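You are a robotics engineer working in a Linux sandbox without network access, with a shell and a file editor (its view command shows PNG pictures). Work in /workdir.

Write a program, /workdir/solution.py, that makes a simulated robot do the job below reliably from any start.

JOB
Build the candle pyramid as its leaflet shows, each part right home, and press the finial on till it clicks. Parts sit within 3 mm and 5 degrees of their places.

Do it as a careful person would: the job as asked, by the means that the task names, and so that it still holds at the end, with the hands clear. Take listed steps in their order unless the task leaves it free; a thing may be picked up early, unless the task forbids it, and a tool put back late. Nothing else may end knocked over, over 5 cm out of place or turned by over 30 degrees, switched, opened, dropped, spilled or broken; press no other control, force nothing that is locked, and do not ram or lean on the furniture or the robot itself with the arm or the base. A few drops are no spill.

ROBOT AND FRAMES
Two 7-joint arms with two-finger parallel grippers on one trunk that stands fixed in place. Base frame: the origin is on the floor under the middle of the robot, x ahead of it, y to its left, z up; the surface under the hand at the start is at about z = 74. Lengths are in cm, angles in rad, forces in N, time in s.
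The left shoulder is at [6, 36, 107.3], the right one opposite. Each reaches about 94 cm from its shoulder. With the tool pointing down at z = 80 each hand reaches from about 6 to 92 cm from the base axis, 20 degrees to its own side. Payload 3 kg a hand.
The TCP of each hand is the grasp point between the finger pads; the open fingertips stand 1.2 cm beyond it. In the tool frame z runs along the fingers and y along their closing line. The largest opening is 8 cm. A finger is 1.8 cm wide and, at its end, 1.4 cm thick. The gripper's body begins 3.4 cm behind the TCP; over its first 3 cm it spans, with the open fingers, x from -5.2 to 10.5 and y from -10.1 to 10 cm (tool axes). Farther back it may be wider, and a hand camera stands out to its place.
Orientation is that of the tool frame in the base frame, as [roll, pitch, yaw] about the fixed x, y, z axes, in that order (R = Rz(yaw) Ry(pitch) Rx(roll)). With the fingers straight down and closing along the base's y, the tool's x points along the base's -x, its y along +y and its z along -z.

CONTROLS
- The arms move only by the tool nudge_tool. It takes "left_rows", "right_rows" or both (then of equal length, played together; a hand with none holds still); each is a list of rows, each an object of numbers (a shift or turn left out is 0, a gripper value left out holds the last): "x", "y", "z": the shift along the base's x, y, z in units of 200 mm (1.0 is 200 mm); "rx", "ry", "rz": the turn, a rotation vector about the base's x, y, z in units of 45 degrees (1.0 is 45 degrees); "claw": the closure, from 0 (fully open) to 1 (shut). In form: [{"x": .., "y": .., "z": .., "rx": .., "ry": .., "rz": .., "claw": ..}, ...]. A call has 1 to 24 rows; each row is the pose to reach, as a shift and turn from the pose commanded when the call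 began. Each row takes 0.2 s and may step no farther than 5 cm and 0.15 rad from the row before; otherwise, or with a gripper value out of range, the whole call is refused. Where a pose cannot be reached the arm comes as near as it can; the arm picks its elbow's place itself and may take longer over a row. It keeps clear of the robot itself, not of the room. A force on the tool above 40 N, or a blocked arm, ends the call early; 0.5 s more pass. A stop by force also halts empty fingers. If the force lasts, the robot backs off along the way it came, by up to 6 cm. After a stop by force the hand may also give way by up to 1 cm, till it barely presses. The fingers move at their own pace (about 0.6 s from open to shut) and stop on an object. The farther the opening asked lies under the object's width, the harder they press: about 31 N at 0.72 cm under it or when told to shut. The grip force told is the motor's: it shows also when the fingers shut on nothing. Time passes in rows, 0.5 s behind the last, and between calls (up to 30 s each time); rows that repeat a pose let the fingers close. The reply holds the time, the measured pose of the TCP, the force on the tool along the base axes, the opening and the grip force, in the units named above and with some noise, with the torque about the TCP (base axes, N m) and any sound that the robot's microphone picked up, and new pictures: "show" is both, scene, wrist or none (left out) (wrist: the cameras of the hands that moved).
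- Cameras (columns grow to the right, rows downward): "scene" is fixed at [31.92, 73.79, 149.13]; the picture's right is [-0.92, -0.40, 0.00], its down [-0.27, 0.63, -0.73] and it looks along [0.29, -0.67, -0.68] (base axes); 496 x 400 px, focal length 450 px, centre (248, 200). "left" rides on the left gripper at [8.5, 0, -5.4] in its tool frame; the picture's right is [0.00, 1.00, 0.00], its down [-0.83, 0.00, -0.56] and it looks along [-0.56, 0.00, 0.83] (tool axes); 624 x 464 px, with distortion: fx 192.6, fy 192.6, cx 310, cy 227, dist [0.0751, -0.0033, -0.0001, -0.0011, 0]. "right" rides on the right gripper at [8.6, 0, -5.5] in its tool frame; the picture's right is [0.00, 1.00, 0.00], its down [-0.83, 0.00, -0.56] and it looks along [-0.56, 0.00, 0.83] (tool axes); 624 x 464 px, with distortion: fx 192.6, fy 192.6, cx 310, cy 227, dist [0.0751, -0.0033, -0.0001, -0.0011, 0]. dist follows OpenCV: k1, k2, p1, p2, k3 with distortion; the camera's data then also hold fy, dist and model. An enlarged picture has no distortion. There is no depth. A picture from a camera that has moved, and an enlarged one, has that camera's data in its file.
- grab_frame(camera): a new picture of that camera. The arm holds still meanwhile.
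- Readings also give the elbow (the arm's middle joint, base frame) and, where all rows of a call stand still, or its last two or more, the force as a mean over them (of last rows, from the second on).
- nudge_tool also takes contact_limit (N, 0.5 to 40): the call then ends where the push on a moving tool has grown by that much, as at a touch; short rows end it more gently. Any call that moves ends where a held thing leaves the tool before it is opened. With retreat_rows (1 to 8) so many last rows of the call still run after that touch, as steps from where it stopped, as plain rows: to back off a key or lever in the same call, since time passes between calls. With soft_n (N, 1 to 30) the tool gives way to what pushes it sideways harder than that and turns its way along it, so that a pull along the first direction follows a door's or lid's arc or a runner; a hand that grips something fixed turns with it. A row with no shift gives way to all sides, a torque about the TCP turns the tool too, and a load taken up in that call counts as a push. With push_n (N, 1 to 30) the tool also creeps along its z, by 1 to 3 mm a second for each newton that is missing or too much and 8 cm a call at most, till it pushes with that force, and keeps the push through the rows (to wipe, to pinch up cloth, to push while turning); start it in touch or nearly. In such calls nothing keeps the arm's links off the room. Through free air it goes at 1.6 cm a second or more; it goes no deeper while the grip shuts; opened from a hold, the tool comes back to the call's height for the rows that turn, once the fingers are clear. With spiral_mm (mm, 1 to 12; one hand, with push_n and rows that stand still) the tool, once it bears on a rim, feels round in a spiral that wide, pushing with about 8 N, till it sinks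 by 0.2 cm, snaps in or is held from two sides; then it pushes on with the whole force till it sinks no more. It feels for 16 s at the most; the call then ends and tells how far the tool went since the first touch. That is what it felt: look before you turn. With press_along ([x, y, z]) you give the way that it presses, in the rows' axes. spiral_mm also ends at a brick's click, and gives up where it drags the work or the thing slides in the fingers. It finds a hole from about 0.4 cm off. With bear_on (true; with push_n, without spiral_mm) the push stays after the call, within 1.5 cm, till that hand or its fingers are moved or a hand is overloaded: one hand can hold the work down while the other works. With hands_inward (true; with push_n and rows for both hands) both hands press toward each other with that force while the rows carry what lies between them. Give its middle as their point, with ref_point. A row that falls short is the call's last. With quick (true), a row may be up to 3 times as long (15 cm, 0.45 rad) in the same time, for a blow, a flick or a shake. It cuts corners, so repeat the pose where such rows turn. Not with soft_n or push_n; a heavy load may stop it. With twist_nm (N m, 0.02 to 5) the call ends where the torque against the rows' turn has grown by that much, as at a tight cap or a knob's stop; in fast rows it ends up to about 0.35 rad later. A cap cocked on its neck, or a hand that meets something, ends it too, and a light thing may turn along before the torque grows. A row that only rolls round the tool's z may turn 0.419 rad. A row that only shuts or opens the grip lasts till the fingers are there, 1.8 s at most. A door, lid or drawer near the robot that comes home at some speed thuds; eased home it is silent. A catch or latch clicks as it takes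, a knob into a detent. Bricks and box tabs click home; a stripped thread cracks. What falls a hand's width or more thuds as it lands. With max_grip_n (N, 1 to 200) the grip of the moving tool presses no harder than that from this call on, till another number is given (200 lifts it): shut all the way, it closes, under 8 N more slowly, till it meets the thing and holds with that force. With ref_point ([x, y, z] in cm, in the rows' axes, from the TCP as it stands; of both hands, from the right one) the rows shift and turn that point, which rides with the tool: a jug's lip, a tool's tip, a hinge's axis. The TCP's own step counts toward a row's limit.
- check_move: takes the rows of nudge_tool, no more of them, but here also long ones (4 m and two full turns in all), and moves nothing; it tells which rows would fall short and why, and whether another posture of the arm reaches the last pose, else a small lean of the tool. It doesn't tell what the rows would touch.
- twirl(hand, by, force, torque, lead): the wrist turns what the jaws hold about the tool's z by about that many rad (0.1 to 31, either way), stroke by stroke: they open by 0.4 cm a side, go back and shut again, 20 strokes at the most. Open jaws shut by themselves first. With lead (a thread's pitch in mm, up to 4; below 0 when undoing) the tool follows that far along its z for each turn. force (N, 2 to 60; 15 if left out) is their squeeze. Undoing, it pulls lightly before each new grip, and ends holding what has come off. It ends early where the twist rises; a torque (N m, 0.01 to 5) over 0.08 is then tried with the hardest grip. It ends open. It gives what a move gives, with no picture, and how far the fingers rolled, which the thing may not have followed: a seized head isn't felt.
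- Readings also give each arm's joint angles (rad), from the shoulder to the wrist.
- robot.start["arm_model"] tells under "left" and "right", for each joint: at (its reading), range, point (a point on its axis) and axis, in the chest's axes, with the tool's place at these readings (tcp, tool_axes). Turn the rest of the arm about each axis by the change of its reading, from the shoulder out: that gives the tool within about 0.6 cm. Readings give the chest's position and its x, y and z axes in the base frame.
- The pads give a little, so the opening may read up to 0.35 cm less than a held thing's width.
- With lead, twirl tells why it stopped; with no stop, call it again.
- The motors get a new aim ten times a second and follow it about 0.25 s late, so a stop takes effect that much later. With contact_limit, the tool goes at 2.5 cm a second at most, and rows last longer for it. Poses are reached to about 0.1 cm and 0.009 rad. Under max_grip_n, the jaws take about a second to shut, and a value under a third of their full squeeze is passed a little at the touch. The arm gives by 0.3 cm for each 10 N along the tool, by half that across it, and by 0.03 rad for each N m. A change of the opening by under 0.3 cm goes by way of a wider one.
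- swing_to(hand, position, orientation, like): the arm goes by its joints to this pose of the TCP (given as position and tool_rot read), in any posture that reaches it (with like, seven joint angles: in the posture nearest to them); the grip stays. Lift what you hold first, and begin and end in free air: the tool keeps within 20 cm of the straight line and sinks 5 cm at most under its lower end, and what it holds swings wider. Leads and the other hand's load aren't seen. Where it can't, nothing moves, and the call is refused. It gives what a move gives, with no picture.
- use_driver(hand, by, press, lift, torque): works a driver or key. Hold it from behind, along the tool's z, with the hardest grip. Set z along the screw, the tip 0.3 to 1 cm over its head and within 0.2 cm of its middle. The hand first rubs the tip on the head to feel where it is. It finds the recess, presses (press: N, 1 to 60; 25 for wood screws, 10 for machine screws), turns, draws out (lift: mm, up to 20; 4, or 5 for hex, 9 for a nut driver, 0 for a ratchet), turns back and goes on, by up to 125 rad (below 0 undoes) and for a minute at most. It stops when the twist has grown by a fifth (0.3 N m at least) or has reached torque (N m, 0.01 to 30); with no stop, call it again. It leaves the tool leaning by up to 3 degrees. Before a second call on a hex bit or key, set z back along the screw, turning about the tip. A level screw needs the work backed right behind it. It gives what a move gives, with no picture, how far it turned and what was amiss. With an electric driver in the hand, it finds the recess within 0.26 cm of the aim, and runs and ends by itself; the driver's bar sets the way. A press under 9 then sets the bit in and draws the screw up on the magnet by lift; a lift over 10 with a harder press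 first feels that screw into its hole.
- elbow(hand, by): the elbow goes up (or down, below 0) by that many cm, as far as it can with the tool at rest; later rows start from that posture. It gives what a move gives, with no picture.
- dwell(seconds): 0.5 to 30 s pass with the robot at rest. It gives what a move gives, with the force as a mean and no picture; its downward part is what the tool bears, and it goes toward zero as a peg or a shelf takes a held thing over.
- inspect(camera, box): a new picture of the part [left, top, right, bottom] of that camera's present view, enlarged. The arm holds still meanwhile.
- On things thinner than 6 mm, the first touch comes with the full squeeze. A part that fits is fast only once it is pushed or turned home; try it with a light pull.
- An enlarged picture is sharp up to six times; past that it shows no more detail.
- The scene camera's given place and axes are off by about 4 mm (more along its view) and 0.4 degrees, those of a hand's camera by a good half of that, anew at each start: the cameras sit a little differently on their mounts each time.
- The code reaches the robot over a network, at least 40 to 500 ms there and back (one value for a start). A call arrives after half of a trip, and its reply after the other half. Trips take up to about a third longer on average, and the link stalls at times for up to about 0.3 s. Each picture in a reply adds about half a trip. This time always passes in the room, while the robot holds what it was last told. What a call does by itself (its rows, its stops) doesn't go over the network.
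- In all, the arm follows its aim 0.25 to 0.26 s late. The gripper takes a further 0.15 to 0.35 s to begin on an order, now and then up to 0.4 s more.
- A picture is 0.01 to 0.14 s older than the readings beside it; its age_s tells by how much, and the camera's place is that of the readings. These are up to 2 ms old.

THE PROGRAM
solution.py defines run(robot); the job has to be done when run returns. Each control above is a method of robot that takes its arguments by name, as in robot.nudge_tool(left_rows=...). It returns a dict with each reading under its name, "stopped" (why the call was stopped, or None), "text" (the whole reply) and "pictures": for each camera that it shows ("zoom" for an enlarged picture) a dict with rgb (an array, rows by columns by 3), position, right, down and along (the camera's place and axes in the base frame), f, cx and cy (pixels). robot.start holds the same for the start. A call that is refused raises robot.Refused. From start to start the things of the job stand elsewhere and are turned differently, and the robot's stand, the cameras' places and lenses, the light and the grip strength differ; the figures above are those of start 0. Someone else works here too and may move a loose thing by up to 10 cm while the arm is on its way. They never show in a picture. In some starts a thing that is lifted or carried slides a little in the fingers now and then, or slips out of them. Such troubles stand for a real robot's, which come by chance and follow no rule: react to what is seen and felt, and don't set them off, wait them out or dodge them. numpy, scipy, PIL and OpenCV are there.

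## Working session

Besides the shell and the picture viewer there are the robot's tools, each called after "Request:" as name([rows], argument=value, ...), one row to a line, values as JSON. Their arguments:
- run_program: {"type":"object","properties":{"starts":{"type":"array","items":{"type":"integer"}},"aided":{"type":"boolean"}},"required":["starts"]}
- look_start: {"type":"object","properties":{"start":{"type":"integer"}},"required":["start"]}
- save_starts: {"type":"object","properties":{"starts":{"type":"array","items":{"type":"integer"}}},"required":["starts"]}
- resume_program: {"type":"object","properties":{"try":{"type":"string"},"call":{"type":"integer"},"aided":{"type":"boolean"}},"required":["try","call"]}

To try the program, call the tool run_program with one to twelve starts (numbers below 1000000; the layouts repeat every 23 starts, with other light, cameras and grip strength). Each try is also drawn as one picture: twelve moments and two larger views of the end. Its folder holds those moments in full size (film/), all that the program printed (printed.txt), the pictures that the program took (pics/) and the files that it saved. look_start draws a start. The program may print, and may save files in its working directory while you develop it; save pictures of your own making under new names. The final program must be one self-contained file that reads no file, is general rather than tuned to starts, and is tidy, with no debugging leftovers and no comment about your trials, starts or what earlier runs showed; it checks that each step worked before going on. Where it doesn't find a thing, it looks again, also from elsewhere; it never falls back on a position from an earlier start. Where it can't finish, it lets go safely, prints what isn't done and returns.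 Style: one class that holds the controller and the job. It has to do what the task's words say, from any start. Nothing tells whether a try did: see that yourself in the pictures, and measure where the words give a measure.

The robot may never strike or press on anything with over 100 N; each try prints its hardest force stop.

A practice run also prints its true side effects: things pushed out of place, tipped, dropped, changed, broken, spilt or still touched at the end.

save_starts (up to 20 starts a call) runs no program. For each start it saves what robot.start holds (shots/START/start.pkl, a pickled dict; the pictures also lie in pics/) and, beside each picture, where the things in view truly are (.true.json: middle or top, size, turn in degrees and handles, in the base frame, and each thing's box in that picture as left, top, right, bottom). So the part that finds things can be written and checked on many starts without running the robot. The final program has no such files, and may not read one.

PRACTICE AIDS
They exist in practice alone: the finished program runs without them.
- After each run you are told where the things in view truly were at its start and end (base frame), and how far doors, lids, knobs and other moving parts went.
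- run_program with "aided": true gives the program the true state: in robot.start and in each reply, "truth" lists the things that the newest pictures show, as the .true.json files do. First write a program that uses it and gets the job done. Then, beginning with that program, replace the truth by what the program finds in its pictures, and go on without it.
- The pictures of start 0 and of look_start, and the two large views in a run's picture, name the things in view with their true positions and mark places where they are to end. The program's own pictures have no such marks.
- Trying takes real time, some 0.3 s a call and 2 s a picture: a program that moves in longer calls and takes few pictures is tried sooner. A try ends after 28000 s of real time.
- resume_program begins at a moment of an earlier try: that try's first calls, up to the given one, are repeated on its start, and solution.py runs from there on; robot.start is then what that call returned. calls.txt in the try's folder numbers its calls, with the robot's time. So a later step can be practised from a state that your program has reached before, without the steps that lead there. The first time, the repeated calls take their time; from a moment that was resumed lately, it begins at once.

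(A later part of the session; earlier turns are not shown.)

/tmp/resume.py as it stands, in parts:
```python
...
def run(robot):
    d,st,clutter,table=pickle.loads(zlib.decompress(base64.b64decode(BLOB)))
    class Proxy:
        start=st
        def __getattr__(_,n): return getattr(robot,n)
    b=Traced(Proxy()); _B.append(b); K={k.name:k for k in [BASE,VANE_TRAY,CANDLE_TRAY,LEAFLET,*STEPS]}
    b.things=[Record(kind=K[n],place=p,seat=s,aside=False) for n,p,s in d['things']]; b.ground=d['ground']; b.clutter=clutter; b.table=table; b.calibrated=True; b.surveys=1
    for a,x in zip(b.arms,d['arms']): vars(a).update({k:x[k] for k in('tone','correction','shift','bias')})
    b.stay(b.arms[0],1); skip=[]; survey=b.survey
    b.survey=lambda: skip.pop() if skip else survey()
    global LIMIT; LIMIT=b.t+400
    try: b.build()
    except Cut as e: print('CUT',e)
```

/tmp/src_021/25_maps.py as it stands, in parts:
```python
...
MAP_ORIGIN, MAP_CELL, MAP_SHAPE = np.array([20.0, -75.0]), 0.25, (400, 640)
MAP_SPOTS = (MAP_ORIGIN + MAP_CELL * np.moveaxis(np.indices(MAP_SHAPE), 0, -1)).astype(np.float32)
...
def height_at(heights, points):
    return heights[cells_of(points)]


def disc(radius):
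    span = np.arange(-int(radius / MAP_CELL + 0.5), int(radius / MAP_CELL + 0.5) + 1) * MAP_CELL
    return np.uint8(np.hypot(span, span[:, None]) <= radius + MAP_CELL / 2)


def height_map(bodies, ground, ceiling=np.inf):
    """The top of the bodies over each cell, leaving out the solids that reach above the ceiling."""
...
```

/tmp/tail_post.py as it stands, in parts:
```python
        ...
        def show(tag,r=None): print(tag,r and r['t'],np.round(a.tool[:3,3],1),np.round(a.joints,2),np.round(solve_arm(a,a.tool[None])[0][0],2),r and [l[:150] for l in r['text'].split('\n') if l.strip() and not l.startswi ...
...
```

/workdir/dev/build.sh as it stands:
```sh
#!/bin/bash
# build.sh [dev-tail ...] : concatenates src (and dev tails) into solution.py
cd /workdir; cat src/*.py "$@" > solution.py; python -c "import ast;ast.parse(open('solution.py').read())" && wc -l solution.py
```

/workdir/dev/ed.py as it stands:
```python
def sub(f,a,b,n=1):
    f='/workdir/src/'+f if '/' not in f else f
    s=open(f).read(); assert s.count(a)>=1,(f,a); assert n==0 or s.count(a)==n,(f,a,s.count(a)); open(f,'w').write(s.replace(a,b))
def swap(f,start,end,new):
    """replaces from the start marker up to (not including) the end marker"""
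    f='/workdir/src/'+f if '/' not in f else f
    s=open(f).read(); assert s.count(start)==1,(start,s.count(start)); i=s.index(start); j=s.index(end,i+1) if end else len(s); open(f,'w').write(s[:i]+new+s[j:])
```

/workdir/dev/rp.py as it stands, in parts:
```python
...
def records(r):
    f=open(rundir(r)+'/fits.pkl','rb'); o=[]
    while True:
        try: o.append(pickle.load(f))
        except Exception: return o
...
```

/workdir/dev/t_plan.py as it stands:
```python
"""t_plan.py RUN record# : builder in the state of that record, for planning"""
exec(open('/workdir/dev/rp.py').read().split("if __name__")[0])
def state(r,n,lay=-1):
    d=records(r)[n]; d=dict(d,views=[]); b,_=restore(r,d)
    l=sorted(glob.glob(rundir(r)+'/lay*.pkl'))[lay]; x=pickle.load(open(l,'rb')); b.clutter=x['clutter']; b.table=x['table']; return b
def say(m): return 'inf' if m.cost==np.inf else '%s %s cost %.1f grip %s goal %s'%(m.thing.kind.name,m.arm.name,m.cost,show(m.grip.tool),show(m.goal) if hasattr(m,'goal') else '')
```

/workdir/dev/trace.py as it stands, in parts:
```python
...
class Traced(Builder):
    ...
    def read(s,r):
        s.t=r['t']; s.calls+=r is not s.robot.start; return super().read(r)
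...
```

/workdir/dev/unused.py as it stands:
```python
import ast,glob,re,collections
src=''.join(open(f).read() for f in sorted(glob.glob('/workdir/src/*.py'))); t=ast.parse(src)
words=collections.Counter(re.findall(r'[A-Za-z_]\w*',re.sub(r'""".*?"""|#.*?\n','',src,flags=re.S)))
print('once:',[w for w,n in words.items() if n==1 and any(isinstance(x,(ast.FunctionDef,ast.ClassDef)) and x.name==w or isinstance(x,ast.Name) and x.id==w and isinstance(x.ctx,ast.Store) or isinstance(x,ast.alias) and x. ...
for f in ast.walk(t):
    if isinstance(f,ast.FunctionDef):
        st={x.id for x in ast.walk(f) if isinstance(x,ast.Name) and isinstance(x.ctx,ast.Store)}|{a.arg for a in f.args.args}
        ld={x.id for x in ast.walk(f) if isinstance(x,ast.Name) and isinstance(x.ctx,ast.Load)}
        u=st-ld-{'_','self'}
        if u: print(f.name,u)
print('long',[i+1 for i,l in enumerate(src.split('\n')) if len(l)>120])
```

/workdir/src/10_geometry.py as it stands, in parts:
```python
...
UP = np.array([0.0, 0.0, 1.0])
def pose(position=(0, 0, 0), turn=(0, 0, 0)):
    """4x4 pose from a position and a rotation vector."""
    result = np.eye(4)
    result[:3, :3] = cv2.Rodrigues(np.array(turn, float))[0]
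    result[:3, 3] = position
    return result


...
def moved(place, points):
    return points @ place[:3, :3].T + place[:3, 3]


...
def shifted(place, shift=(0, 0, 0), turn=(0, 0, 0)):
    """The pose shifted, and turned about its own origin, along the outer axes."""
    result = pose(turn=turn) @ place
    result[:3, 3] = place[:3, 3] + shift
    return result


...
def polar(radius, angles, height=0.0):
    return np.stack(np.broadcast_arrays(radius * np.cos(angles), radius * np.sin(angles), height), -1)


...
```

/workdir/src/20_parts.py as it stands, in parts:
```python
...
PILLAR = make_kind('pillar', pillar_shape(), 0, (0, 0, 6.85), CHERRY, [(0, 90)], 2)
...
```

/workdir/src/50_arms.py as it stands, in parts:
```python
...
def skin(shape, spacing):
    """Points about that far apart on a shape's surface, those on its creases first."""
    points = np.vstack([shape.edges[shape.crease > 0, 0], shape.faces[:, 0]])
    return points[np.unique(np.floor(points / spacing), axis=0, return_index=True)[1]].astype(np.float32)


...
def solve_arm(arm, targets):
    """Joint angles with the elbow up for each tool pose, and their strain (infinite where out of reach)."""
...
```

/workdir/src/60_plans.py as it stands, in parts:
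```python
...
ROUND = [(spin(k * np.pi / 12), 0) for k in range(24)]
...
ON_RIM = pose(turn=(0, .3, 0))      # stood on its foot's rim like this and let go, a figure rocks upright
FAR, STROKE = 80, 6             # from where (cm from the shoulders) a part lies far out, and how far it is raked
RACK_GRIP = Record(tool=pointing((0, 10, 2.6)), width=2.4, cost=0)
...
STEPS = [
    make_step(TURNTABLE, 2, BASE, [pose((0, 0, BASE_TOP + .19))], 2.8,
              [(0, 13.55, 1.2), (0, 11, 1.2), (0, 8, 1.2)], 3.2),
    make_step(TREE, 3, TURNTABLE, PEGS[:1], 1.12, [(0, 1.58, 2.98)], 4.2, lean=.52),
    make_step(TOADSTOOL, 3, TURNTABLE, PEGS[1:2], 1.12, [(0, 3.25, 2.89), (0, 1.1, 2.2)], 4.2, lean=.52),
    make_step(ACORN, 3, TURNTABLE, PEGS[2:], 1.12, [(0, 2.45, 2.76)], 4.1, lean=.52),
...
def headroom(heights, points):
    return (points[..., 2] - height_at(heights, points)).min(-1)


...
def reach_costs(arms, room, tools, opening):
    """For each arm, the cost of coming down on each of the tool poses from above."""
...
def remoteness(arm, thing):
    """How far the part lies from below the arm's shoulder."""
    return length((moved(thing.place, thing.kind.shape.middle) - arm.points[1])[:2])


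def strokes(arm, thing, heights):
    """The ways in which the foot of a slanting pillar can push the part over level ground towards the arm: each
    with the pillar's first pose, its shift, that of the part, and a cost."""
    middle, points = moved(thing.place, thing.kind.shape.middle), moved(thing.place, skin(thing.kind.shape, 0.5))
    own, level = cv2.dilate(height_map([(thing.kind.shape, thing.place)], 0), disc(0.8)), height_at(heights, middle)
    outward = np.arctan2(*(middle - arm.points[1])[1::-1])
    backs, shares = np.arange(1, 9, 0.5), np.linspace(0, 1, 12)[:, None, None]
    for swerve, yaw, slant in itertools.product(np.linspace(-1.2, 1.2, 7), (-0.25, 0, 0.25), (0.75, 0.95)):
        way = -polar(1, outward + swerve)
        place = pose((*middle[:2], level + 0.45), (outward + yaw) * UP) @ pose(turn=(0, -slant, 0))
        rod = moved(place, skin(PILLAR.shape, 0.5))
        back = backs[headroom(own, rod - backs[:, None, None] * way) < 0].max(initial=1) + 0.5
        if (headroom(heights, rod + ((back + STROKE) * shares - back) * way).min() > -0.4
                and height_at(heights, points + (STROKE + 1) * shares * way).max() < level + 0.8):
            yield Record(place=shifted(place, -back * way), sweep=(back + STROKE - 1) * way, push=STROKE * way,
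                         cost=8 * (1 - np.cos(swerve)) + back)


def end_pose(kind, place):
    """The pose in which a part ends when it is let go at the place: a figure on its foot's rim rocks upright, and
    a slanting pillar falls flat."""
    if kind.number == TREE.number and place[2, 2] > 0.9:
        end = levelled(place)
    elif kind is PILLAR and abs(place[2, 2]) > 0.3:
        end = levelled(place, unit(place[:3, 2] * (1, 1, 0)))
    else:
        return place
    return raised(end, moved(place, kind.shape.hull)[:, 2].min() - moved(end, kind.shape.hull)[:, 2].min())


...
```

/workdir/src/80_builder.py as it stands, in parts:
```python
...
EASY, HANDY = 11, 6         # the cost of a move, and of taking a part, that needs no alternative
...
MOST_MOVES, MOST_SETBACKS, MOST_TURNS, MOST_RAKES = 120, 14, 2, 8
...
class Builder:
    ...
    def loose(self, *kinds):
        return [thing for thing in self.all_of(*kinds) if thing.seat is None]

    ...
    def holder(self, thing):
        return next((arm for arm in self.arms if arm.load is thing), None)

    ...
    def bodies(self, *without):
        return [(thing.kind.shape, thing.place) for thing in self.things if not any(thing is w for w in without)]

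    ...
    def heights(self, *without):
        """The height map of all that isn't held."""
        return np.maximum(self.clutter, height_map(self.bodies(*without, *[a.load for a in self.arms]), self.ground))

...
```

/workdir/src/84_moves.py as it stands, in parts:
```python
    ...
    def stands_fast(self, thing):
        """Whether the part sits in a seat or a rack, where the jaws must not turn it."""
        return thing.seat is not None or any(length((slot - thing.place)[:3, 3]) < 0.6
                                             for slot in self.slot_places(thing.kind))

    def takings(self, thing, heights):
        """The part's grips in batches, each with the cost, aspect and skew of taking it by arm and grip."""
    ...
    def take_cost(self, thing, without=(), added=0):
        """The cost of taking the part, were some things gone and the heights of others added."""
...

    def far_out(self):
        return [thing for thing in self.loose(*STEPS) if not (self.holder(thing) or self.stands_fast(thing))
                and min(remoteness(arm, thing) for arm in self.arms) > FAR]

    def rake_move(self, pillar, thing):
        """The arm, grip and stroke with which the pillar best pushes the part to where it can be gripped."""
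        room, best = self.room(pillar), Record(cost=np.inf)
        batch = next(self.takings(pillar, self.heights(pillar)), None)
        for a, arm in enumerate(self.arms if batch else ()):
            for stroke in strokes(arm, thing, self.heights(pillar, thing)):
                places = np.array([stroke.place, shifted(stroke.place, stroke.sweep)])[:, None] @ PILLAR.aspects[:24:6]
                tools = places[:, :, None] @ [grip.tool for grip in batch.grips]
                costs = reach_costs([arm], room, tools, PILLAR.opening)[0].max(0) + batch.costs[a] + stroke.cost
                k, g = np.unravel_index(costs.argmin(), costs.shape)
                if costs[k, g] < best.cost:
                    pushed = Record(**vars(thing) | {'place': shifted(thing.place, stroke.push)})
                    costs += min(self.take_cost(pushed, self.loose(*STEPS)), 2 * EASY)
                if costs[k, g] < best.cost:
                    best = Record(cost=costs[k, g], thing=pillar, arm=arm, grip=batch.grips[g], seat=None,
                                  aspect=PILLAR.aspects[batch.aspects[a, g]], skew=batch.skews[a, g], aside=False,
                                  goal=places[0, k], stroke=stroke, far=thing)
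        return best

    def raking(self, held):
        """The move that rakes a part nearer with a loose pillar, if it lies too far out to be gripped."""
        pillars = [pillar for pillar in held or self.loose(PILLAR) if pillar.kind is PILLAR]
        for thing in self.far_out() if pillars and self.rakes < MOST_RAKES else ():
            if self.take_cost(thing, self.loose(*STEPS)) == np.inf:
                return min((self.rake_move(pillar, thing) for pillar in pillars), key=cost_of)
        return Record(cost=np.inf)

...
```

```bash
cd /workdir && export OMP_NUM_THREADS=1; cat > /tmp/t.py <<'EOF'
exec(open('/workdir/dev/t_plan.py').read())
def first(r,t): return next(i for i,d in enumerate(records(r)) if d['t']>=t and not any(a['load'] for a in d['arms']))
b=state('039_217',first('039_217',163),0); print(b.ground)
print([(x.kind.name,show(x.place),'%.1f'%b.take_cost(x,b.loose(*STEPS))) for x in b.far_out()],sum(x.seat is not None for x in b.things))
thing=b.far_out()[0]
for pillar in b.loose(PILLAR):
    room=b.room(pillar); batch = next(b.takings(pillar, b.heights(pillar)), None); print(np.round(batch.costs,1))
    arm=b.arms[0]; ways=list(strokes(arm,thing,b.heights(pillar,thing)))
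    for w in ways:
        places=np.array([w.place,shifted(w.place,w.sweep)]); tools = places[:, None, None] @ PILLAR.aspects[:len(ROUND):6, None] @ [g.tool for g in batch.grips]
        c=reach_costs([arm], room, tools, PILLAR.opening)[0]; s=solve_arm(arm,tools.reshape(-1,4,4))[1].reshape(c.shape)
        print(show(w.place),np.round(w.sweep,1),np.round(c.min((1,2)),1),np.round(s.min((1,2)),1))
H=b.heights(); im=np.uint8(np.clip((H-b.ground)*25,0,255)); cv2.imwrite('/tmp/a.png',cv2.resize(cv2.applyColorMap(im,cv2.COLORMAP_JET)[::-1,::-1],None,fx=2,fy=2,interpolation=0)); print(MAP_SHAPE,MAP_SPOTS[0,0],MAP_SPOTS[-1,-1])
EOF
python /tmp/t.py 2>&1 | cut -c1-300
```

```text
73.9235025882828
[('vane', '(94.81 1.64 74.87 | -35.3 7.7 165.8)', 'inf'), ('vane', '(84.85 19.26 75.25 | -35.5 7.4 -104.6)', '8.2'), ('toadstool', '(87.95 37.03 73.88 | 1.4 -0.5 -28.0)', '0.1')] 0
[[0.  0.2 0.2 0.3 0.3 0.4 0.5 0.5]
 [inf inf inf inf inf inf inf inf]]
(98.35 -0.59 74.37 | 0.0 -43.0 -35.9) [-13.    5.2  -0. ] [inf 0.5] [inf 0.5]
(98.35 -0.59 74.37 | 0.0 -54.4 -35.9) [-13.    5.2  -0. ] [1.8 inf] [1.8 0.8]
(98.35 -0.59 74.37 | 0.0 -43.0 -21.6) [-13.    5.2  -0. ] [inf 0.6] [inf 0.6]
(98.35 -0.59 74.37 | 0.0 -54.4 -21.6) [-13.    5.2  -0. ] [1.4 inf] [1.4 2.1]
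(98.35 -0.59 74.37 | -0.0 -43.0 -7.3) [-13.    5.2  -0. ] [inf 0.5] [inf 0.5]
(98.35 -0.59 74.37 | -0.0 -54.4 -7.3) [-13.    5.2  -0. ] [inf inf] [1.8 0.8]
(96.98 2.88 74.37 | 0.0 -43.0 -35.9) [-12.   -0.3  -0. ] [0.6 0.5] [0.6 0.5]
(97.48 2.89 74.37 | 0.0 -54.4 -35.9) [-12.5  -0.3  -0. ] [0.5 inf] [0.5 0.9]
(97.98 2.91 74.37 | 0.0 -43.0 -21.6) [-13.   -0.3  -0. ] [0.9 0.6] [0.9 0.6]
(97.98 2.91 74.37 | 0.0 -54.4 -21.6) [-13.   -0.3  -0. ] [0.6 inf] [0.6 1.9]
(98.48 2.92 74.37 | -0.0 -43.0 -7.3) [-13.5  -0.3  -0. ] [1.1 0.4] [1.1 0.4]
(98.98 2.93 74.37 | -0.0 -54.4 -7.3) [-14.   -0.3  -0. ] [1.1 inf] [1.1 0.7]
[[0.  0.2 0.2 0.3 0.3 0.4 0.5 0.5]
 [inf inf inf inf inf inf inf inf]]
(98.35 -0.59 74.37 | 0.0 -43.0 -35.9) [-13.    5.2  -0. ] [inf 0.5] [inf 0.5]
(98.35 -0.59 74.37 | 0.0 -54.4 -35.9) [-13.    5.2  -0. ] [1.8 inf] [1.8 0.8]
(98.35 -0.59 74.37 | 0.0 -43.0 -21.6) [-13.    5.2  -0. ] [inf 0.6] [inf 0.6]
(98.35 -0.59 74.37 | 0.0 -54.4 -21.6) [-13.    5.2  -0. ] [1.4 inf] [1.4 2.1]
(98.35 -0.59 74.37 | -0.0 -43.0 -7.3) [-13.    5.2  -0. ] [inf 0.5] [inf 0.5]
(98.35 -0.59 74.37 | -0.0 -54.4 -7.3) [-13.    5.2  -0. ] [inf inf] [1.8 0.8]
(96.98 2.88 74.37 | 0.0 -43.0 -35.9) [-12.   -0.3  -0. ] [0.6 0.5] [0.6 0.5]
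(97.48 2.89 74.37 | 0.0 -54.4 -35.9) [-12.5  -0.3  -0. ] [0.5 inf] [0.5 0.9]
(97.98 2.91 74.37 | 0.0 -43.0 -21.6) [-13.   -0.3  -0. ] [0.9 0.6] [0.9 0.6]
(97.98 2.91 74.37 | 0.0 -54.4 -21.6) [-13.   -0.3  -0. ] [0.6 inf] [0.6 1.9]
(98.48 2.92 74.37 | -0.0 -43.0 -7.3) [-13.5  -0.3  -0. ] [1.1 0.4] [1.1 0.4]
(98.98 2.93 74.37 | -0.0 -54.4 -7.3) [-14.   -0.3  -0. ] [1.1 inf] [1.1 0.7]
(400, 640) [ 20. -75.] [119.75  84.75]
```

```bash
cd /workdir && export OMP_NUM_THREADS=1; cat src/00_head.py; cat > /tmp/e.py <<'EOF'
exec(open('/workdir/dev/ed.py').read())
swap('src/60_plans.py','''def strokes(arm, thing, heights):''','''def end_pose(''','''def strokes(arm, thing, heights, swerve, span):
    """The ways in which the foot of a slanting pillar can push the part that far over level ground, towards the
    arm but for the swerve: each with the pillar's first pose, its shift, that of the part, and a cost."""
    middle, points = moved(thing.place, thing.kind.shape.middle), moved(thing.place, skin(thing.kind.shape, 0.5))
    own, level = cv2.dilate(height_map([(thing.kind.shape, thing.place)], 0), disc(0.8)), height_at(heights, middle)
    outward = np.arctan2(*(middle - arm.points[1])[1::-1])
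    way, backs, shares = -polar(1, outward + swerve), np.arange(1, 9, 0.5), np.linspace(0, 1, 12)[:, None, None]
    if height_at(heights, points + (span + 1) * shares * way).max() > level + 0.8:
        return
    for yaw, slant in itertools.product((-0.25, 0, 0.25), (0.75, 0.95)):
        place = pose((*middle[:2], level + 0.45), (outward + yaw) * UP) @ pose(turn=(0, -slant, 0))
        rod = moved(place, skin(PILLAR.shape, 0.5))
        back = backs[headroom(own, rod - backs[:, None, None] * way) < 0].max(initial=1) + 0.5
        if headroom(heights, rod + ((back + span) * shares - back) * way).min() > -0.4:
            yield Record(place=shifted(place, -back * way), sweep=(back + span - 1) * way, push=span * way,
                         cost=8 * (1 - np.cos(swerve)) + back - span)


''')
sub('src/60_plans.py','''FAR, STROKE = 80, 6             # from where (cm from the shoulders) a part lies far out, and how far it is raked''',
'''FAR, SPANS = 80, (6, 3.5)       # from where (cm from the shoulders) a part lies far out, and how far it is raked''')
swap('src/84_moves.py','''    def rake_move(self, pillar, thing):''','''    def raking(self, held):''','''    def rake_move(self, pillar, thing):
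        """The arm, grip and stroke with which the pillar best pushes the part to where it can be gripped."""
        room, heights, best = self.room(pillar), self.heights(pillar, thing), Record(cost=np.inf)
        batch = next(self.takings(pillar, self.heights(pillar)), None)
        able = np.flatnonzero(batch.costs.min(1) < np.inf) if batch else ()
        for a, swerve, span in itertools.product(able, np.linspace(-1.2, 1.2, 7), SPANS):
            arm, moves = self.arms[a], [Record(cost=np.inf)]
            for stroke in strokes(arm, thing, heights, swerve, span):
                places = np.array([stroke.place, shifted(stroke.place, stroke.sweep)])[:, None] @ PILLAR.aspects[:24:6]
                tools = places[:, :, None] @ [grip.tool for grip in batch.grips]
                costs = reach_costs([arm], room, tools, PILLAR.opening)[0].max(0) + batch.costs[a] + stroke.cost
                k, g = np.unravel_index(costs.argmin(), costs.shape)
                moves.append(Record(cost=costs[k, g], thing=pillar, arm=arm, grip=batch.grips[g], seat=None,
                                    aspect=PILLAR.aspects[batch.aspects[a, g]], skew=batch.skews[a, g], aside=False,
                                    goal=places[0, k], stroke=stroke, far=thing))
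            move = min(moves, key=cost_of)
            if move.cost < best.cost:
                pushed = Record(**vars(thing) | {'place': shifted(thing.place, move.stroke.push)})
                move.cost += min(self.take_cost(pushed, self.loose(*STEPS)), 2 * EASY)
            best = min(best, move, key=cost_of)
        return best

''')
EOF
python /tmp/e.py; dev/build.sh; python dev/unused.py; cat > /tmp/t.py <<'EOF'
exec(open('/workdir/dev/t_plan.py').read())
def first(r,t): return next(i for i,d in enumerate(records(r)) if d['t']>=t and not any(a['load'] for a in d['arms']))
b=state('039_217',first('039_217',163),0); t0=time.process_time()
m=b.raking([]); print('   ',say(m),'' if m.cost==np.inf else (np.round(m.stroke.sweep,1),round(m.stroke.cost,1),show(m.goal@m.grip.tool)),time.process_time()-t0)
EOF
(python /tmp/t.py 2>&1 | cut -c1-300) & python dev/t_rake.py 2>&1 | cut -c1-250; wait
```

```text
"""Builds the candle pyramid in the order of its leaflet."""
import contextlib
import itertools
import re
from types import SimpleNamespace as Record

import cv2
import numpy as np
from numpy.linalg import inv as inverse
from scipy.linalg import block_diag
from scipy.spatial import ConvexHull
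from scipy.spatial.transform import Rotation, Slerp

2429 solution.py
once: ['SimpleNamespace', 'inv', '__init__', 'run']
long []
    pillar left cost 24.6 grip (0.11 0.00 11.83 | 180.0 -18.0 180.0) goal (91.13 -0.05 74.37 | -0.0 -43.0 -7.3) (array([-2.1,  5.1, -0. ]), np.float64(1.9), '(83.21 0.96 83.11 | 180.0 25.0 172.7)') 11.293685036000001
035_216 149 [('vane', '(88.57 0.90 75.22 | -37.8 7.7 8.1)', 'inf')] 0
    pillar left cost 9.0 grip (0.07 0.00 11.84 | 180.0 -12.0 180.0) goal (94.60 -1.03 74.47 | 0.0 -43.0 -7.1) (array([-3.1,  7.4, -0. ]), np.float64(-0.6), '(86.65 -0.04 83.19 | 180.0 31.0 172.9)') cpu 42.6
035_216 330 [('vane', '(88.57 0.90 75.22 | -37.8 7.7 8.1)', 'inf')] 4
    pillar left cost 28.8 grip (0.11 0.00 11.83 | 180.0 -18.0 180.0) goal (93.43 -1.76 74.47 | 0.0 -43.0 -35.7) (array([ 0. ,  8.5, -0. ]), np.float64(2.6), '(86.95 2.90 83.20 | 180.0 25.0 144.3)') cpu 20.8
035_216 520 [('vane', '(88.57 0.90 75.22 | -37.8 7.7 8.1)', 'inf')] 7
    pillar left cost 28.8 grip (0.11 0.00 11.83 | 180.0 -18.0 180.0) goal (93.43 -1.76 74.47 | 0.0 -43.0 -35.7) (array([ 0. ,  8.5, -0. ]), np.float64(2.6), '(86.95 2.90 83.20 | 180.0 25.0 144.3)') cpu 21.1
035_217 279 [('vane', '(94.85 1.70 75.13 | -35.8 8.2 165.8)', 'inf'), ('vane', '(84.91 19.19 75.08 | -36.1 7.8 -104.2)', '10.8'), ('toadstool', '(87.95 36.97 73.84 | -0.9 -0.4 -27.4)', '0.1')] 1
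    inf  cpu 7.2
035_217 560 [('vane', '(94.85 1.70 75.13 | -35.8 8.2 165.8)', 'inf'), ('vane', '(84.91 19.19 75.08 | -36.1 7.8 -104.2)', '10.8')] 6
    inf  cpu 6.8
031_184 80 [('vane', '(95.72 9.10 75.30 | -36.1 7.8 138.0)', 'inf')] 0
    pillar left cost 4.8 grip (0.11 0.00 11.83 | 180.0 -18.0 180.0) goal (95.92 12.83 74.47 | 0.0 -43.0 -29.7) (array([-8.9, -1.2, -0. ]), np.float64(-1.4), '(88.98 16.79 83.21 | 180.0 25.0 150.3)') cpu 41.5
031_184 250 [('vane', '(95.72 9.10 75.30 | -36.1 7.8 138.0)', 'inf')] 3
    pillar left cost 24.8 grip (0.11 0.00 11.83 | 180.0 -18.0 180.0) goal (95.92 12.83 74.47 | 0.0 -43.0 -29.7) (array([-8.9, -1.2, -0. ]), np.float64(-1.4), '(88.98 16.79 83.21 | 180.0 25.0 150.3)') cpu 55.1
031_184 500 [('vane', '(95.72 9.10 75.30 | -36.1 7.8 138.0)', 'inf')] 8
    pillar left cost 24.8 grip (0.11 0.00 11.83 | 180.0 -18.0 180.0) goal (95.92 12.83 74.47 | 0.0 -43.0 -29.7) (array([-8.9, -1.2, -0. ]), np.float64(-1.4), '(88.98 16.79 83.21 | 180.0 25.0 150.3)') cpu 46.2
```

```bash
cd /workdir && export OMP_NUM_THREADS=1; nproc; cat > dev/t_far.py <<'EOF'
"""t_far.py RUN_START... : where raking would be set off in earlier runs"""
exec(open('/workdir/dev/t_plan.py').read())
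for r in sys.argv[1:]:
    recs=records(r); last=-1; hits=[]
    for i,d in enumerate(recs):
        n=sum(s is not None for _,_,s in d['things'])
        if d['t']>70 and n>last and not any(a['load'] for a in d['arms']) and n<9 and i>24:
            last=n+1; b=state(r,i,0)
            if b.loose(PILLAR):
                for x in b.far_out():
                    if b.take_cost(x,b.loose(*STEPS))==np.inf: hits.append((round(d['t']),n,x.kind.name,tuple(np.round(x.place[:3,3]).tolist())))
    print(r,hits,flush=True)
EOF
(ls -d runs/03[125]_* | sed 's/runs\///; s/start//' | xargs -P 2 -n 6 python dev/t_far.py > /tmp/far.txt 2>&1 &) ; python - <<'EOF'
exec(open('/workdir/dev/t_plan.py').read())
print(next(i for i,d in enumerate(records('039_217')) if d['t']>=163))
EOF
python dev/mkresume.py 039_217 24 0 && sed -i 's/LIMIT=b.t+400/LIMIT=b.t+330/' /tmp/resume.py && dev/build.sh dev/trace.py /tmp/resume.py
```

```text
1
24
180.3 refit 19336
2549 solution.py
```

Request:
resume_program(try="035_start217", call=43)

```text
start 217: the program ran to its end; ended at 455 s after 138 calls; force stops 0; side effects: pyr toadstool is still touched; picture: runs/040_start217/film.png
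truly, at the start (base frame, cm): pyramid base middle [66.0, 10.0, 76.6], turned -90.0 degrees; turntable middle [64.3, 43.6, 83.4], turned -2.0 degrees; wooden fir tree middle [49.4, 45.2, 77.9], turned -42.0 degrees; wooden toadstool middle [87.9, 37.1, 76.3], turned 75.0 degrees; wooden acorn middle [58.4, 33.0, 77.5], turned -150.0 degrees; candle middle [76.0, 46.0, 78.1], turned -90.0 degrees; candle middle [76.0, 40.5, 78.1], turned -90.0 degrees; candle middle [76.0, 35.0, 78.1], turned -90.0 degrees; candle middle [76.0, 29.5, 78.1], turned -90.0 degrees; turned pillar middle [63.5, 29.5, 81.9], turned -90.0 degrees; turned pillar middle [69.5, 29.5, 81.9], turned -90.0 degrees; bridge bar middle [69.5, -25.0, 75.6], turned 0.0 degrees; vane hub middle [51.3, -36.2, 74.9], turned 88.0 degrees; vane middle [66.3, -35.0, 74.7], turned -148.0 degrees; vane middle [45.3, 1.6, 74.5], turned -149.0 degrees; vane middle [61.4, -12.5, 76.7], turned -90.0 degrees
truly, at the end (base frame, cm): pyramid base middle [66.0, 10.0, 76.6], turned -90.0 degrees; turntable middle [66.0, 10.0, 84.9], turned -45.0 degrees; wooden fir tree middle [49.4, 45.2, 77.9], turned -42.0 degrees; wooden toadstool middle [87.9, 37.0, 79.8], turned 75.0 degrees; wooden acorn middle [65.0, 13.8, 79.8], turned -160.0 degrees; candle middle [76.0, 46.0, 78.1], turned -90.0 degrees; candle middle [76.0, 40.5, 78.1], turned -90.0 degrees; candle middle [76.0, 35.0, 78.1], turned -90.0 degrees; candle middle [76.0, 29.5, 78.1], turned -90.0 degrees; turned pillar middle [63.5, 29.5, 81.9], turned -90.0 degrees; vane hub middle [51.3, -36.2, 74.9], turned 88.0 degrees; vane middle [45.3, 1.6, 74.5], turned -149.0 degrees; vane middle [61.4, -12.5, 76.7], turned -90.0 degrees; vane middle [66.6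, -12.5, 76.7], turned -90.0 degrees; vane middle [83.8, 14.4, 74.7], turned -104.0 degrees; vane middle [54.0, 35.3, 75.6], turned 91.0 degrees
CUT time
```

```bash
cd /workdir; cat /tmp/far.txt | cut -c1-200; grep -v "travel\|post\|reg " runs/040_start217/log.txt | cut -c1-250 | head -50
```

```text
031_173 []
031_180 []
031_188 []
031_190 [(94, 0, 'toadstool', (91.0, 54.0, 74.0)), (195, 2, 'toadstool', (91.0, 54.0, 74.0))]
031_191 []
031_192 []
031_193 []
031_184 [(183, 2, 'vane', (96.0, 9.0, 75.0)), (311, 4, 'vane', (96.0, 9.0, 75.0)), (407, 6, 'vane', (96.0, 9.0, 75.0)), (504, 8, 'vane', (96.0, 9.0, 75.0))]
031_185 []
031_186 []
031_187 []
032_195 []
032_196 []
031_194 []
032_197 []
032_201 []
032_202 []
032_203 []
032_198 []
032_204 []
032_205 []
032_199 []
032_206 []
035_207 []
035_208 []
032_200 []
035_209 []
035_210 []
035_211 []
035_213 [(123, 0, 'toadstool', (91.0, 55.0, 74.0)), (246, 2, 'toadstool', (91.0, 55.0, 74.0))]
035_212 []
035_214 []
035_215 []
035_216 [(246, 2, 'vane', (89.0, 1.0, 75.0)), (372, 4, 'vane', (89.0, 1.0, 75.0)), (458, 6, 'vane', (89.0, 1.0, 75.0)), (550, 8, 'vane', (89.0, 1.0, 75.0))]
035_217 [(340, 2, 'vane', (95.0, 2.0, 75.0)), (464, 4, 'vane', (95.0, 2.0, 75.0)), (574, 6, 'vane', (95.0, 2.0, 75.0)), (675, 8, 'vane', (95.0, 2.0, 75.0))]
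035_218 []
 120.0 c1 FETCH pillar left cost 24.6 seat None  grip (0.11 0.00 11.83 | 180.0 -18.0 180.0) skew 0.00 asp | 0.0 0.0 0.0) goal (91.13 -0.05 74.37 | -0.0 -43.0 -7.3) cpu 11
 136.3 c4   fit#0 pillar loose OK ['0.50/0.59', '0.20/0.26'] sh 0.4 d [-0.01  0.    0.17] [ 0.3 -0.1  1.2] (69.48 29.39 75.11 | -0.1 -0.2 -2.4)
 140.4 c7   fit#1 pillar loose OK ['0.50/0.57', '0.49/0.56'] sh 0.5 d [-0.07  0.03 -0.01] [ 0.  -0.1  2. ] (69.41 29.42 75.10 | -0.1 -0.3 -0.4)
 146.1 c10    cmd l 2 {} (69.47 29.46 86.92 | -179.9 -17.9 179.7) F [0.0, 0.1, -0.8] w 1.75 24.0
 148.0 c12   fit#2 pillar held OK ['0.56/0.65'] sh 0.6 d [ 0.02 -0.08 -0.04] [-0.1  0.   0.1] (69.38 29.40 78.49 | -0.0 -0.1 -0.3)
 148.0 c12   stroke [-2.1  5.1 -0. ] vane (94.81 1.64 74.87 | -35.3 7.7 165.8)
 148.0 c12 RAKE pillar left cost 24.2 seat None  grip (0.09 0.07 11.86 | 179.9 -18.0 180.0) skew 0.00 asp | 0.0 0.0 0.0) goal (91.13 -0.05 74.37 | -0.0 -43.0 -7.3) cpu 14
 155.3 c14   fit#3 pillar held OK ['0.53/0.76', '0.26/0.34', '0.06/0.21'] sh 0.6 d [-0.04 -0.05  0.02] [-0.1  0.   0. ] (91.16 -0.11 92.35 | -0.3 -42.9 -7.2)
 155.3 c15   fit#4 vane loose OK ['0.73/0.75', '0.05/0.11', '0.44/0.66'] sh 1.5 d [0.05 0.12 0.24] [ 0.5 -0.6 -0. ] (94.85 1.76 75.12 | -35.9 8.2 165.7)
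 164.7 c17    bring () rest [ 0.01 -0.11  0.04] 0.4 deg
 170.7 c20   fit#5 vane loose OK ['0.11/0.18', '0.79/0.81', '0.04/0.09', '0.00/0.00', '0.55/0.59', '0.00/0.00', '0.03/0.06', '0.79/0.81', '0.76/0.78', '0.03/0.08', '0.00/0.00', '0.42/0.48', '0.02/0.05', '0.00/0.00'] sh 1.3 d [ 0.62 -1.55  0.12] [  0.
 170.7 c20   stroke [-9.  -0.6 -0. ] vane (94.13 3.44 75.23 | -36.8 8.1 141.4)
 170.7 c20 RAKE pillar left cost 4.8 seat None  grip (0.11 0.12 11.82 | 179.9 -18.0 179.9) skew 0.00 asp | 0.0 0.0 0.0) goal (94.17 6.66 74.37 | 0.0 -43.0 -33.7) cpu 25
 182.6 c22   fit#6 pillar held OK ['0.54/0.68', '0.33/0.40', '0.06/0.19'] sh 0.6 d [ 0.09  0.18 -0.2 ] [0.3 0.  0.1] (94.34 6.71 79.37 | 0.7 -43.1 -34.3)
 182.6 c23   fit#7 vane loose OK ['0.74/0.76', '0.02/0.07', '0.33/0.59'] sh 1.4 d [ 0.03 -0.06 -0.1 ] [-0.8  0.7 -0.4] (94.16 3.37 75.13 | -35.8 8.0 141.2)
 186.1 c24    bring () rest [ 0.08  0.06 -0.07] 0.6 deg
 193.4 c27   fit#8 vane loose OK ['0.05/0.12', '0.75/0.78', '0.00/0.06', '0.55/0.72', '0.46/0.49', '0.04/0.13', '0.02/0.17', '0.75/0.78', '0.00/0.04', '0.56/0.72', '0.31/0.38', '0.05/0.36', '0.13/0.28'] sh 1.3 d [ 3.28 -0.39  0.  ] [ 0.3 -0.2 26.4] (
 193.4 c27   stroke [-7.8 -3.4 -0. ] vane (91.45 2.61 75.14 | -36.2 8.1 167.5)
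 193.4 c27 RAKE pillar left cost 9.3 seat None  grip (0.22 -0.04 11.95 | -179.9 -17.8 179.9) skew 0.00 asp | 0.0 0.0 0.0) goal (89.79 4.96 74.37 | 0.0 -43.0 -36.3) cpu 38
 207.5 c29   fit#9 pillar held OK ['0.52/0.67', '0.32/0.39', '0.06/0.19'] sh 0.6 d [-0.05 -0.17  0.18] [-0.3 -0.   0. ] (89.74 4.76 79.51 | -0.7 -43.2 -35.7)
 207.5 c30   fit#10 vane loose OK ['0.71/0.74', '0.06/0.24', '0.47/0.66'] sh 1.3 d [-0.03  0.01 -0.  ] [ 0.3 -0.  -0. ] (91.41 2.62 75.14 | -36.5 8.1 167.5)
 211.2 c31    bring () rest [0.02 0.02 0.04] 0.6 deg
 218.3 c34   fit#11 vane loose OK ['0.06/0.15', '0.74/0.77', '0.01/0.02', '0.61/0.76', '0.33/0.40', '0.25/0.37', '0.01/0.03', '0.74/0.77', '0.46/0.50', '0.01/0.02', '0.40/0.54', '0.24/0.32', '0.04/0.08', '0.00/0.00'] sh 1.3 d [3.24 1.45 0.03] [-0.4 -
 218.3 c34 LAY_DOWN pillar left cost 15.8 seat None aside grip (0.09 0.10 11.86 | 180.0 -18.0 179.7) skew 0.00 asp | 0.0 0.0 0.0) goal (53.75 -25.76 75.02 | -22.0 -54.4 -63.6) cpu 48
 234.4 c36    straighten left 0.5 [ 0.   0.9  0.8  1.9  0.2  0.2 -1. ] [ 0.4  0.7  0.4  1.8  0.9  0.4 -1.5]
 234.4 c37   fit#12 pillar held OK ['0.54/0.71', '0.43/0.54', '0.08/0.21'] sh 0.6 d [ 0.04 -0.01  0.02] [0.  0.  0.1] (53.88 -25.78 78.08 | -21.9 -54.5 -63.5)
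 236.3 c38    bring () rest [ 0.02  0.03 -0.01] 0.2 deg
 239.6 c39    bring (0.2,) rest [ 0.02 -0.01  0.23] 0.5 deg
 241.1 c40    cmd l 2 {} (53.76 -15.81 80.46 | -164.5 37.2 107.8) F [0.1, 0.4, 0.1] w 3.45 0.0
 241.1 c41   free pillar [0.22 0.19 0.05]
 244.3 c43   fit#13 pillar loose OK ['0.15/0.20', '0.61/0.68', '0.60/0.69', '0.59/0.69'] sh 0.8 d [-0.14 12.74  0.98] [176.3   2.3 -35.6] (53.63 -13.02 75.78 | -90.7 82.1 -179.4)
 244.3 c43 FETCH vane left cost 35.9 seat None aside grip (2.15 -0.89 0.57 | 90.0 0.0 -150.0) skew 0.00 asp  | -40.0 0.0 0.0) goal (52.28 38.68 75.49 | -76.0 -6.0 -90.0) cpu 62
 262.1 c45   fit#14 vane loose OK ['0.77/0.80', '0.03/0.07', '0.52/0.66'] sh 0.8 d [ 0.04 -0.02  0.  ] [0.7 1.  0.1] (89.21 1.62 75.17 | -37.0 7.3 -165.8)
 268.5 c48   fit#15 vane loose OK ['0.71/0.73', '0.04/0.08', '0.63/0.77'] sh 1.2 d [ 0.01  0.07 -0.08] [-1.6 -0.5 -0.3] (89.22 1.69 75.09 | -35.3 7.4 -165.8)
 274.1 c51    cmd l 2 {} (86.97 1.01 76.22 | 161.6 -36.1 23.3) F [-0.3, 1.2, 2.2] w 1.55 35.4
 276.0 c53   fit#16 vane held OK ['0.25/0.33', '0.55/0.64', '0.35/0.45', '0.31/0.38'] sh 0.6 d [ 0.11 -0.21 -0.35] [-42.6  -9.5  -5.2] (89.20 1.61 78.49 | -31.2 6.1 -166.0)
 276.0 c53 LAY_DOWN vane left cost 16.8 seat None aside grip (2.23 -0.66 1.24 | 129.4 -21.2 -156.5) skew 0.00 asp | 0.0 0.0 0.0) goal (54.03 30.08 76.18 | -58.0 8.0 90.0) cpu 67
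 291.7 c56    straighten left 2.2 [ 0.3  0.2 -0.4  2.4  1.3  0.8  0.3] [ 0.3  0.2 -0.4  2.4  1.3  0.8  0.3]
 291.7 c57   fit#17 vane held OK ['0.57/0.62'] sh 1.0 d [-0.04 -0.13 -0.09] [ 1.4 -0.2  0.3] (54.01 29.92 84.80 | -58.7 6.4 90.0)
 295.6 c58    bring () rest [-0.02 -0.03 -0.02] 0.4 deg
 298.2 c59    cmd l 13 {'contact_limit': 5} (53.42 32.63 77.27 | -165.2 -39.8 -98.1) F [-0.3, -0.2, 1.0] w 1.55 35.7 TOUCH 9 (
 298.2 c59    bring (0.2,) rest [0.03 0.02 1.16] 0.2 deg
 299.4 c60    cmd l 2 {} (53.42 32.63 77.26 | -165.3 -39.8 -98.0) F [-0.6, 0.4, -0.2] w 2.3 0.1
 299.4 c61   free vane [0.4  0.16 0.41]
 302.6 c63   fit#18 vane loose OK ['0.76/0.79', '0.07/0.11', '0.38/0.64'] sh 1.4 d [0.32 0.17 0.03] [0.7 2.1 0.7] (54.21 30.22 76.06 | -34.9 7.3 91.0)
 302.6 c63 FETCH turntable left cost 0.0 seat 0  grip (-0.00 0.00 13.90 | 180.0 0.0 180.0) skew 0.00 asp | 0.0 0.0 -60.0) goal (66.01 9.85 76.21 | 0.0 -0.0 165.1) cpu 79
 324.0 c66    straighten left 2.0 [ 0.2  0.2 -0.4  2.   0.1  0.9 -2.9] [ 0.2  0.2 -0.4  2.   0.1  0.9 -2.9]
 324.0 c67   fit#19 turntable loose OK ['0.66/0.68'] sh 1.3 d [ 0.02  0.03 -0.01] [0.1 0.2 0.1] (64.29 43.55 74.75 | -0.1 -0.1 -92.1)
 328.3 c70   fit#20 turntable loose OK ['0.67/0.68'] sh 1.3 d [0.02 0.01 0.02] [ 0.1 -0.1  0.1] (64.31 43.56 74.77 | 0.0 0.0 -92.0)
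 333.6 c73    cmd l 2 {} (64.30 43.54 88.68 | -180.0 -0.1 27.9) F [0.3, 0.8, 0.0] w 1.12 23.2
```

```bash
cd /workdir && export OMP_NUM_THREADS=1; cat > /tmp/e.py <<'EOF'
exec(open('/workdir/dev/ed.py').read())
swap('src/84_moves.py','''    def far_out(self):''','''    def rake_move(''','''    def out_of_reach(self, thing):
        """Whether the part lies so far out that no hand could grip it, even with nothing loose around it."""
        if self.holder(thing) or self.stands_fast(thing) or min(remoteness(arm, thing) for arm in self.arms) < FAR:
            return False
        heights = height_map(self.bodies(*self.loose(*STEPS)), self.ground)
        return all(batch.costs.min() == np.inf for batch in self.takings(thing, heights))

''')
sub('src/84_moves.py','''        for thing in self.far_out() if pillars and self.rakes < MOST_RAKES else ():
            if self.take_cost(thing, self.loose(*STEPS)) == np.inf:''','''        for thing in self.loose(*STEPS) if pillars and self.rakes < MOST_RAKES else ():
            if self.out_of_reach(thing):''')
sub('dev/t_far.py','''                for x in b.far_out():
                    if b.take_cost(x,b.loose(*STEPS))==np.inf: hits''','''                for x in b.loose(*STEPS):
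                    if b.out_of_reach(x): hits''')
EOF
python /tmp/e.py; dev/build.sh; python dev/unused.py; timeout 500 python dev/t_far.py 031_190 035_213 035_216 035_217 031_184 | cut -c1-200; sed -n '/def out_of_reach/,/def clearing/p' src/84_moves.py
```

```text
2432 solution.py
once: ['SimpleNamespace', 'inv', '__init__', 'run']
long []
031_190 []
035_213 []
035_216 [(246, 2, 'vane', (89.0, 1.0, 75.0)), (372, 4, 'vane', (89.0, 1.0, 75.0)), (458, 6, 'vane', (89.0, 1.0, 75.0)), (550, 8, 'vane', (89.0, 1.0, 75.0))]
035_217 [(340, 2, 'vane', (95.0, 2.0, 75.0)), (464, 4, 'vane', (95.0, 2.0, 75.0)), (574, 6, 'vane', (95.0, 2.0, 75.0)), (675, 8, 'vane', (95.0, 2.0, 75.0))]
031_184 [(183, 2, 'vane', (96.0, 9.0, 75.0)), (311, 4, 'vane', (96.0, 9.0, 75.0)), (407, 6, 'vane', (96.0, 9.0, 75.0)), (504, 8, 'vane', (96.0, 9.0, 75.0))]
    def out_of_reach(self, thing):
        """Whether the part lies so far out that no hand could grip it, even with nothing loose around it."""
        if self.holder(thing) or self.stands_fast(thing) or min(remoteness(arm, thing) for arm in self.arms) < FAR:
            return False
        heights = height_map(self.bodies(*self.loose(*STEPS)), self.ground)
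        return all(batch.costs.min() == np.inf for batch in self.takings(thing, heights))

    def rake_move(self, pillar, thing):
        """The arm, grip and stroke with which the pillar best pushes the part to where it can be gripped."""
        room, heights, best = self.room(pillar), self.heights(pillar, thing), Record(cost=np.inf)
        batch = next(self.takings(pillar, self.heights(pillar)), None)
        able = np.flatnonzero(batch.costs.min(1) < np.inf) if batch else ()
        for a, swerve, span in itertools.product(able, np.linspace(-1.2, 1.2, 7), SPANS):
            arm, moves = self.arms[a], [Record(cost=np.inf)]
            for stroke in strokes(arm, thing, heights, swerve, span):
                places = np.array([stroke.place, shifted(stroke.place, stroke.sweep)])[:, None] @ PILLAR.aspects[:24:6]
                tools = places[:, :, None] @ [grip.tool for grip in batch.grips]
                costs = reach_costs([arm], room, tools, PILLAR.opening)[0].max(0) + batch.costs[a] + stroke.cost
                k, g = np.unravel_index(costs.argmin(), costs.shape)
                moves.append(Record(cost=costs[k, g], thing=pillar, arm=arm, grip=batch.grips[g], seat=None,
                                    aspect=PILLAR.aspects[batch.aspects[a, g]], skew=batch.skews[a, g], aside=False,
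                                    goal=places[0, k], stroke=stroke, far=thing))
            move = min(moves, key=cost_of)
            if move.cost < best.cost:
                pushed = Record(**vars(thing) | {'place': shifted(thing.place, move.stroke.push)})
                move.cost += min(self.take_cost(pushed, self.loose(*STEPS)), 2 * EASY)
            best = min(best, move, key=cost_of)
        return best

    def raking(self, held):
        """The move that rakes a part nearer with a loose pillar, if it lies too far out to be gripped."""
        pillars = [pillar for pillar in held or self.loose(PILLAR) if pillar.kind is PILLAR]
        for thing in self.loose(*STEPS) if pillars and self.rakes < MOST_RAKES else ():
            if self.out_of_reach(thing):
                return min((self.rake_move(pillar, thing) for pillar in pillars), key=cost_of)
        return Record(cost=np.inf)

    def clearing(self, thing):
```

```bash
cd /workdir && cp -r src bak/src_041 && dev/build.sh && grep -n "print(\|open(\|pickle\|truth\|TODO\|start [0-9]\|layout\|trial\|debug" solution.py | cut -c1-140; grep -h '#\|"""' src/10_geometry.py src/25_maps.py src/30_edges.py src/40_search.py | sed 's/^ *//' | cut -c1-125 | head -90; python -m pyflakes solution.py 2>&1 | head
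```

```text
2432 solution.py
2399:            print(f'Setback: {trouble}')
2428:        print(f'Not done: {undone}.' if undone else 'The pyramid is built.')
# ---------------------------------------------------------------- poses and solids (cm, rad)
"""4x4 pose from a position and a rotation vector."""
"""The pose shifted, and turned about its own origin, along the outer axes."""
"""The angles by which two poses, or two stacks of poses, are turned against each other."""
"""The pose turned by the least amount that lays its z axis along the direction."""
"""Signed distance to a polygon on a grid, as (table, origin, cell)."""
"""edges: rows of point, tangent, two face normals and crease (1 convex, -1 concave, 0 smooth)."""
"""Solid of revolution about z; the profile runs in (radius, height) from the underside to the top."""
"""A counter-clockwise outline drawn out along z; a hollow one only adds the rims of a hole."""
"""Signed distance of points, given in the solid's own axes."""
"""Unites solids, leaving out the edges and faces that lie within another of them."""
"""Which points one of the bodies, each a (shape, pose), hides from the eye."""
"""Indices of the edge samples that show as lines from the eye."""
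# ---------------------------------------------------------------- height maps of the table
"""The top of the bodies over each cell, leaving out the solids that reach above the ceiling."""
# ---------------------------------------------------------------- fitting a shape to pictures
"""Image coordinates and depths of points in a view."""
"""The strongest picture edges within reach (cm) across each of the shape's edge samples."""
"""Soft choice of each sample's edge around the expected offset, as (offset, weight)."""
"""How each sample moves across its edge when the shape shifts, or turns about the origin."""
"""The step that best lays the samples on their edges within reach, held back by a prior."""
"""The prior of a pose that may shift along and turn about the axes of another by the spreads."""
"""Refines a pose on the views' edges. spreads: how far it may shift along and turn about the axes of a
pose, by default those of the base frame through its middle."""
"""Shifts a view till it agrees with the anchor view on where the bodies are, each given with its shape, its
place, and the spreads and the pose about which it may move; moves the bodies to suit."""
"""Finds from the base's edges how the cameras sit on the hands and how the arms lie to each other; updates
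the arms and the views, and returns the base's pose."""
# ---------------------------------------------------------------- finding a thing in pictures
# Each material's log tones against those of the table top: three means, then three spreads.
"""For each material and colour code, how well the colour suits it compared with the best material."""
"""Red and blue against green, and green itself, as logarithms."""
"""The tone of the green table top, as the commonest greenish one."""
"""For each heading of an edge's normal, the distance to the nearest such edge in quarter pixels."""
"""The outline in the view, the material and the greatest depth of each solid of the bodies, farthest first."""
"""An image in which each pixel has a bit set for each material of the outlines that cover it."""
"""Notes in the views which pixels the known bodies claim, which are clear of the hands and the covers, and
how deep each pixel sees."""
"""Row, column and whether it is seen, for points in the camera's axes."""
"""A colour that a known thing accounts for counts for less."""
"""How well the views show the shape at each pose: by its colours and, given a blur (cm), its edges too."""
"""The poses, each raised or lowered till the shape rests on the floor map."""
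"""For each pose, itself and count - 1 others near it."""
"""Indices of the best poses that differ in place or, for up to three at a place, in attitude."""
"""The poses after a random search near each, on the floor map if there is one; the best first."""
"""Likely poses of a kind of thing that rests on the floor map within the area's cells, best first."""
"""The share of the shape's visible faces that has the right colour, and how much of them is visible."""
"""A fit in the views that show the shape best, with a score from its edges and its colours."""
"""How much the views speak for a vane's peg at the place, or against it; only the peg tells its way up."""
"""Whether much of the shape lies within another like it, or within a small thing."""
"""For each material, the share of the views that show it at the points."""
"""The cells, as (column, row), of each patch of a mask that is that wide and has that many cells."""
"""The cells within the outline of the green table top."""
"""Poses of a tray on the patches of felt, the best first."""
"""For each pixel of a view, the height at which a second view shows the same texture; infinite if at none."""
"""The heights of the things on the table that nothing known accounts for, carved by the sight of bare table
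and of lower surfaces."""
python3.13: No module named pyflakes
```

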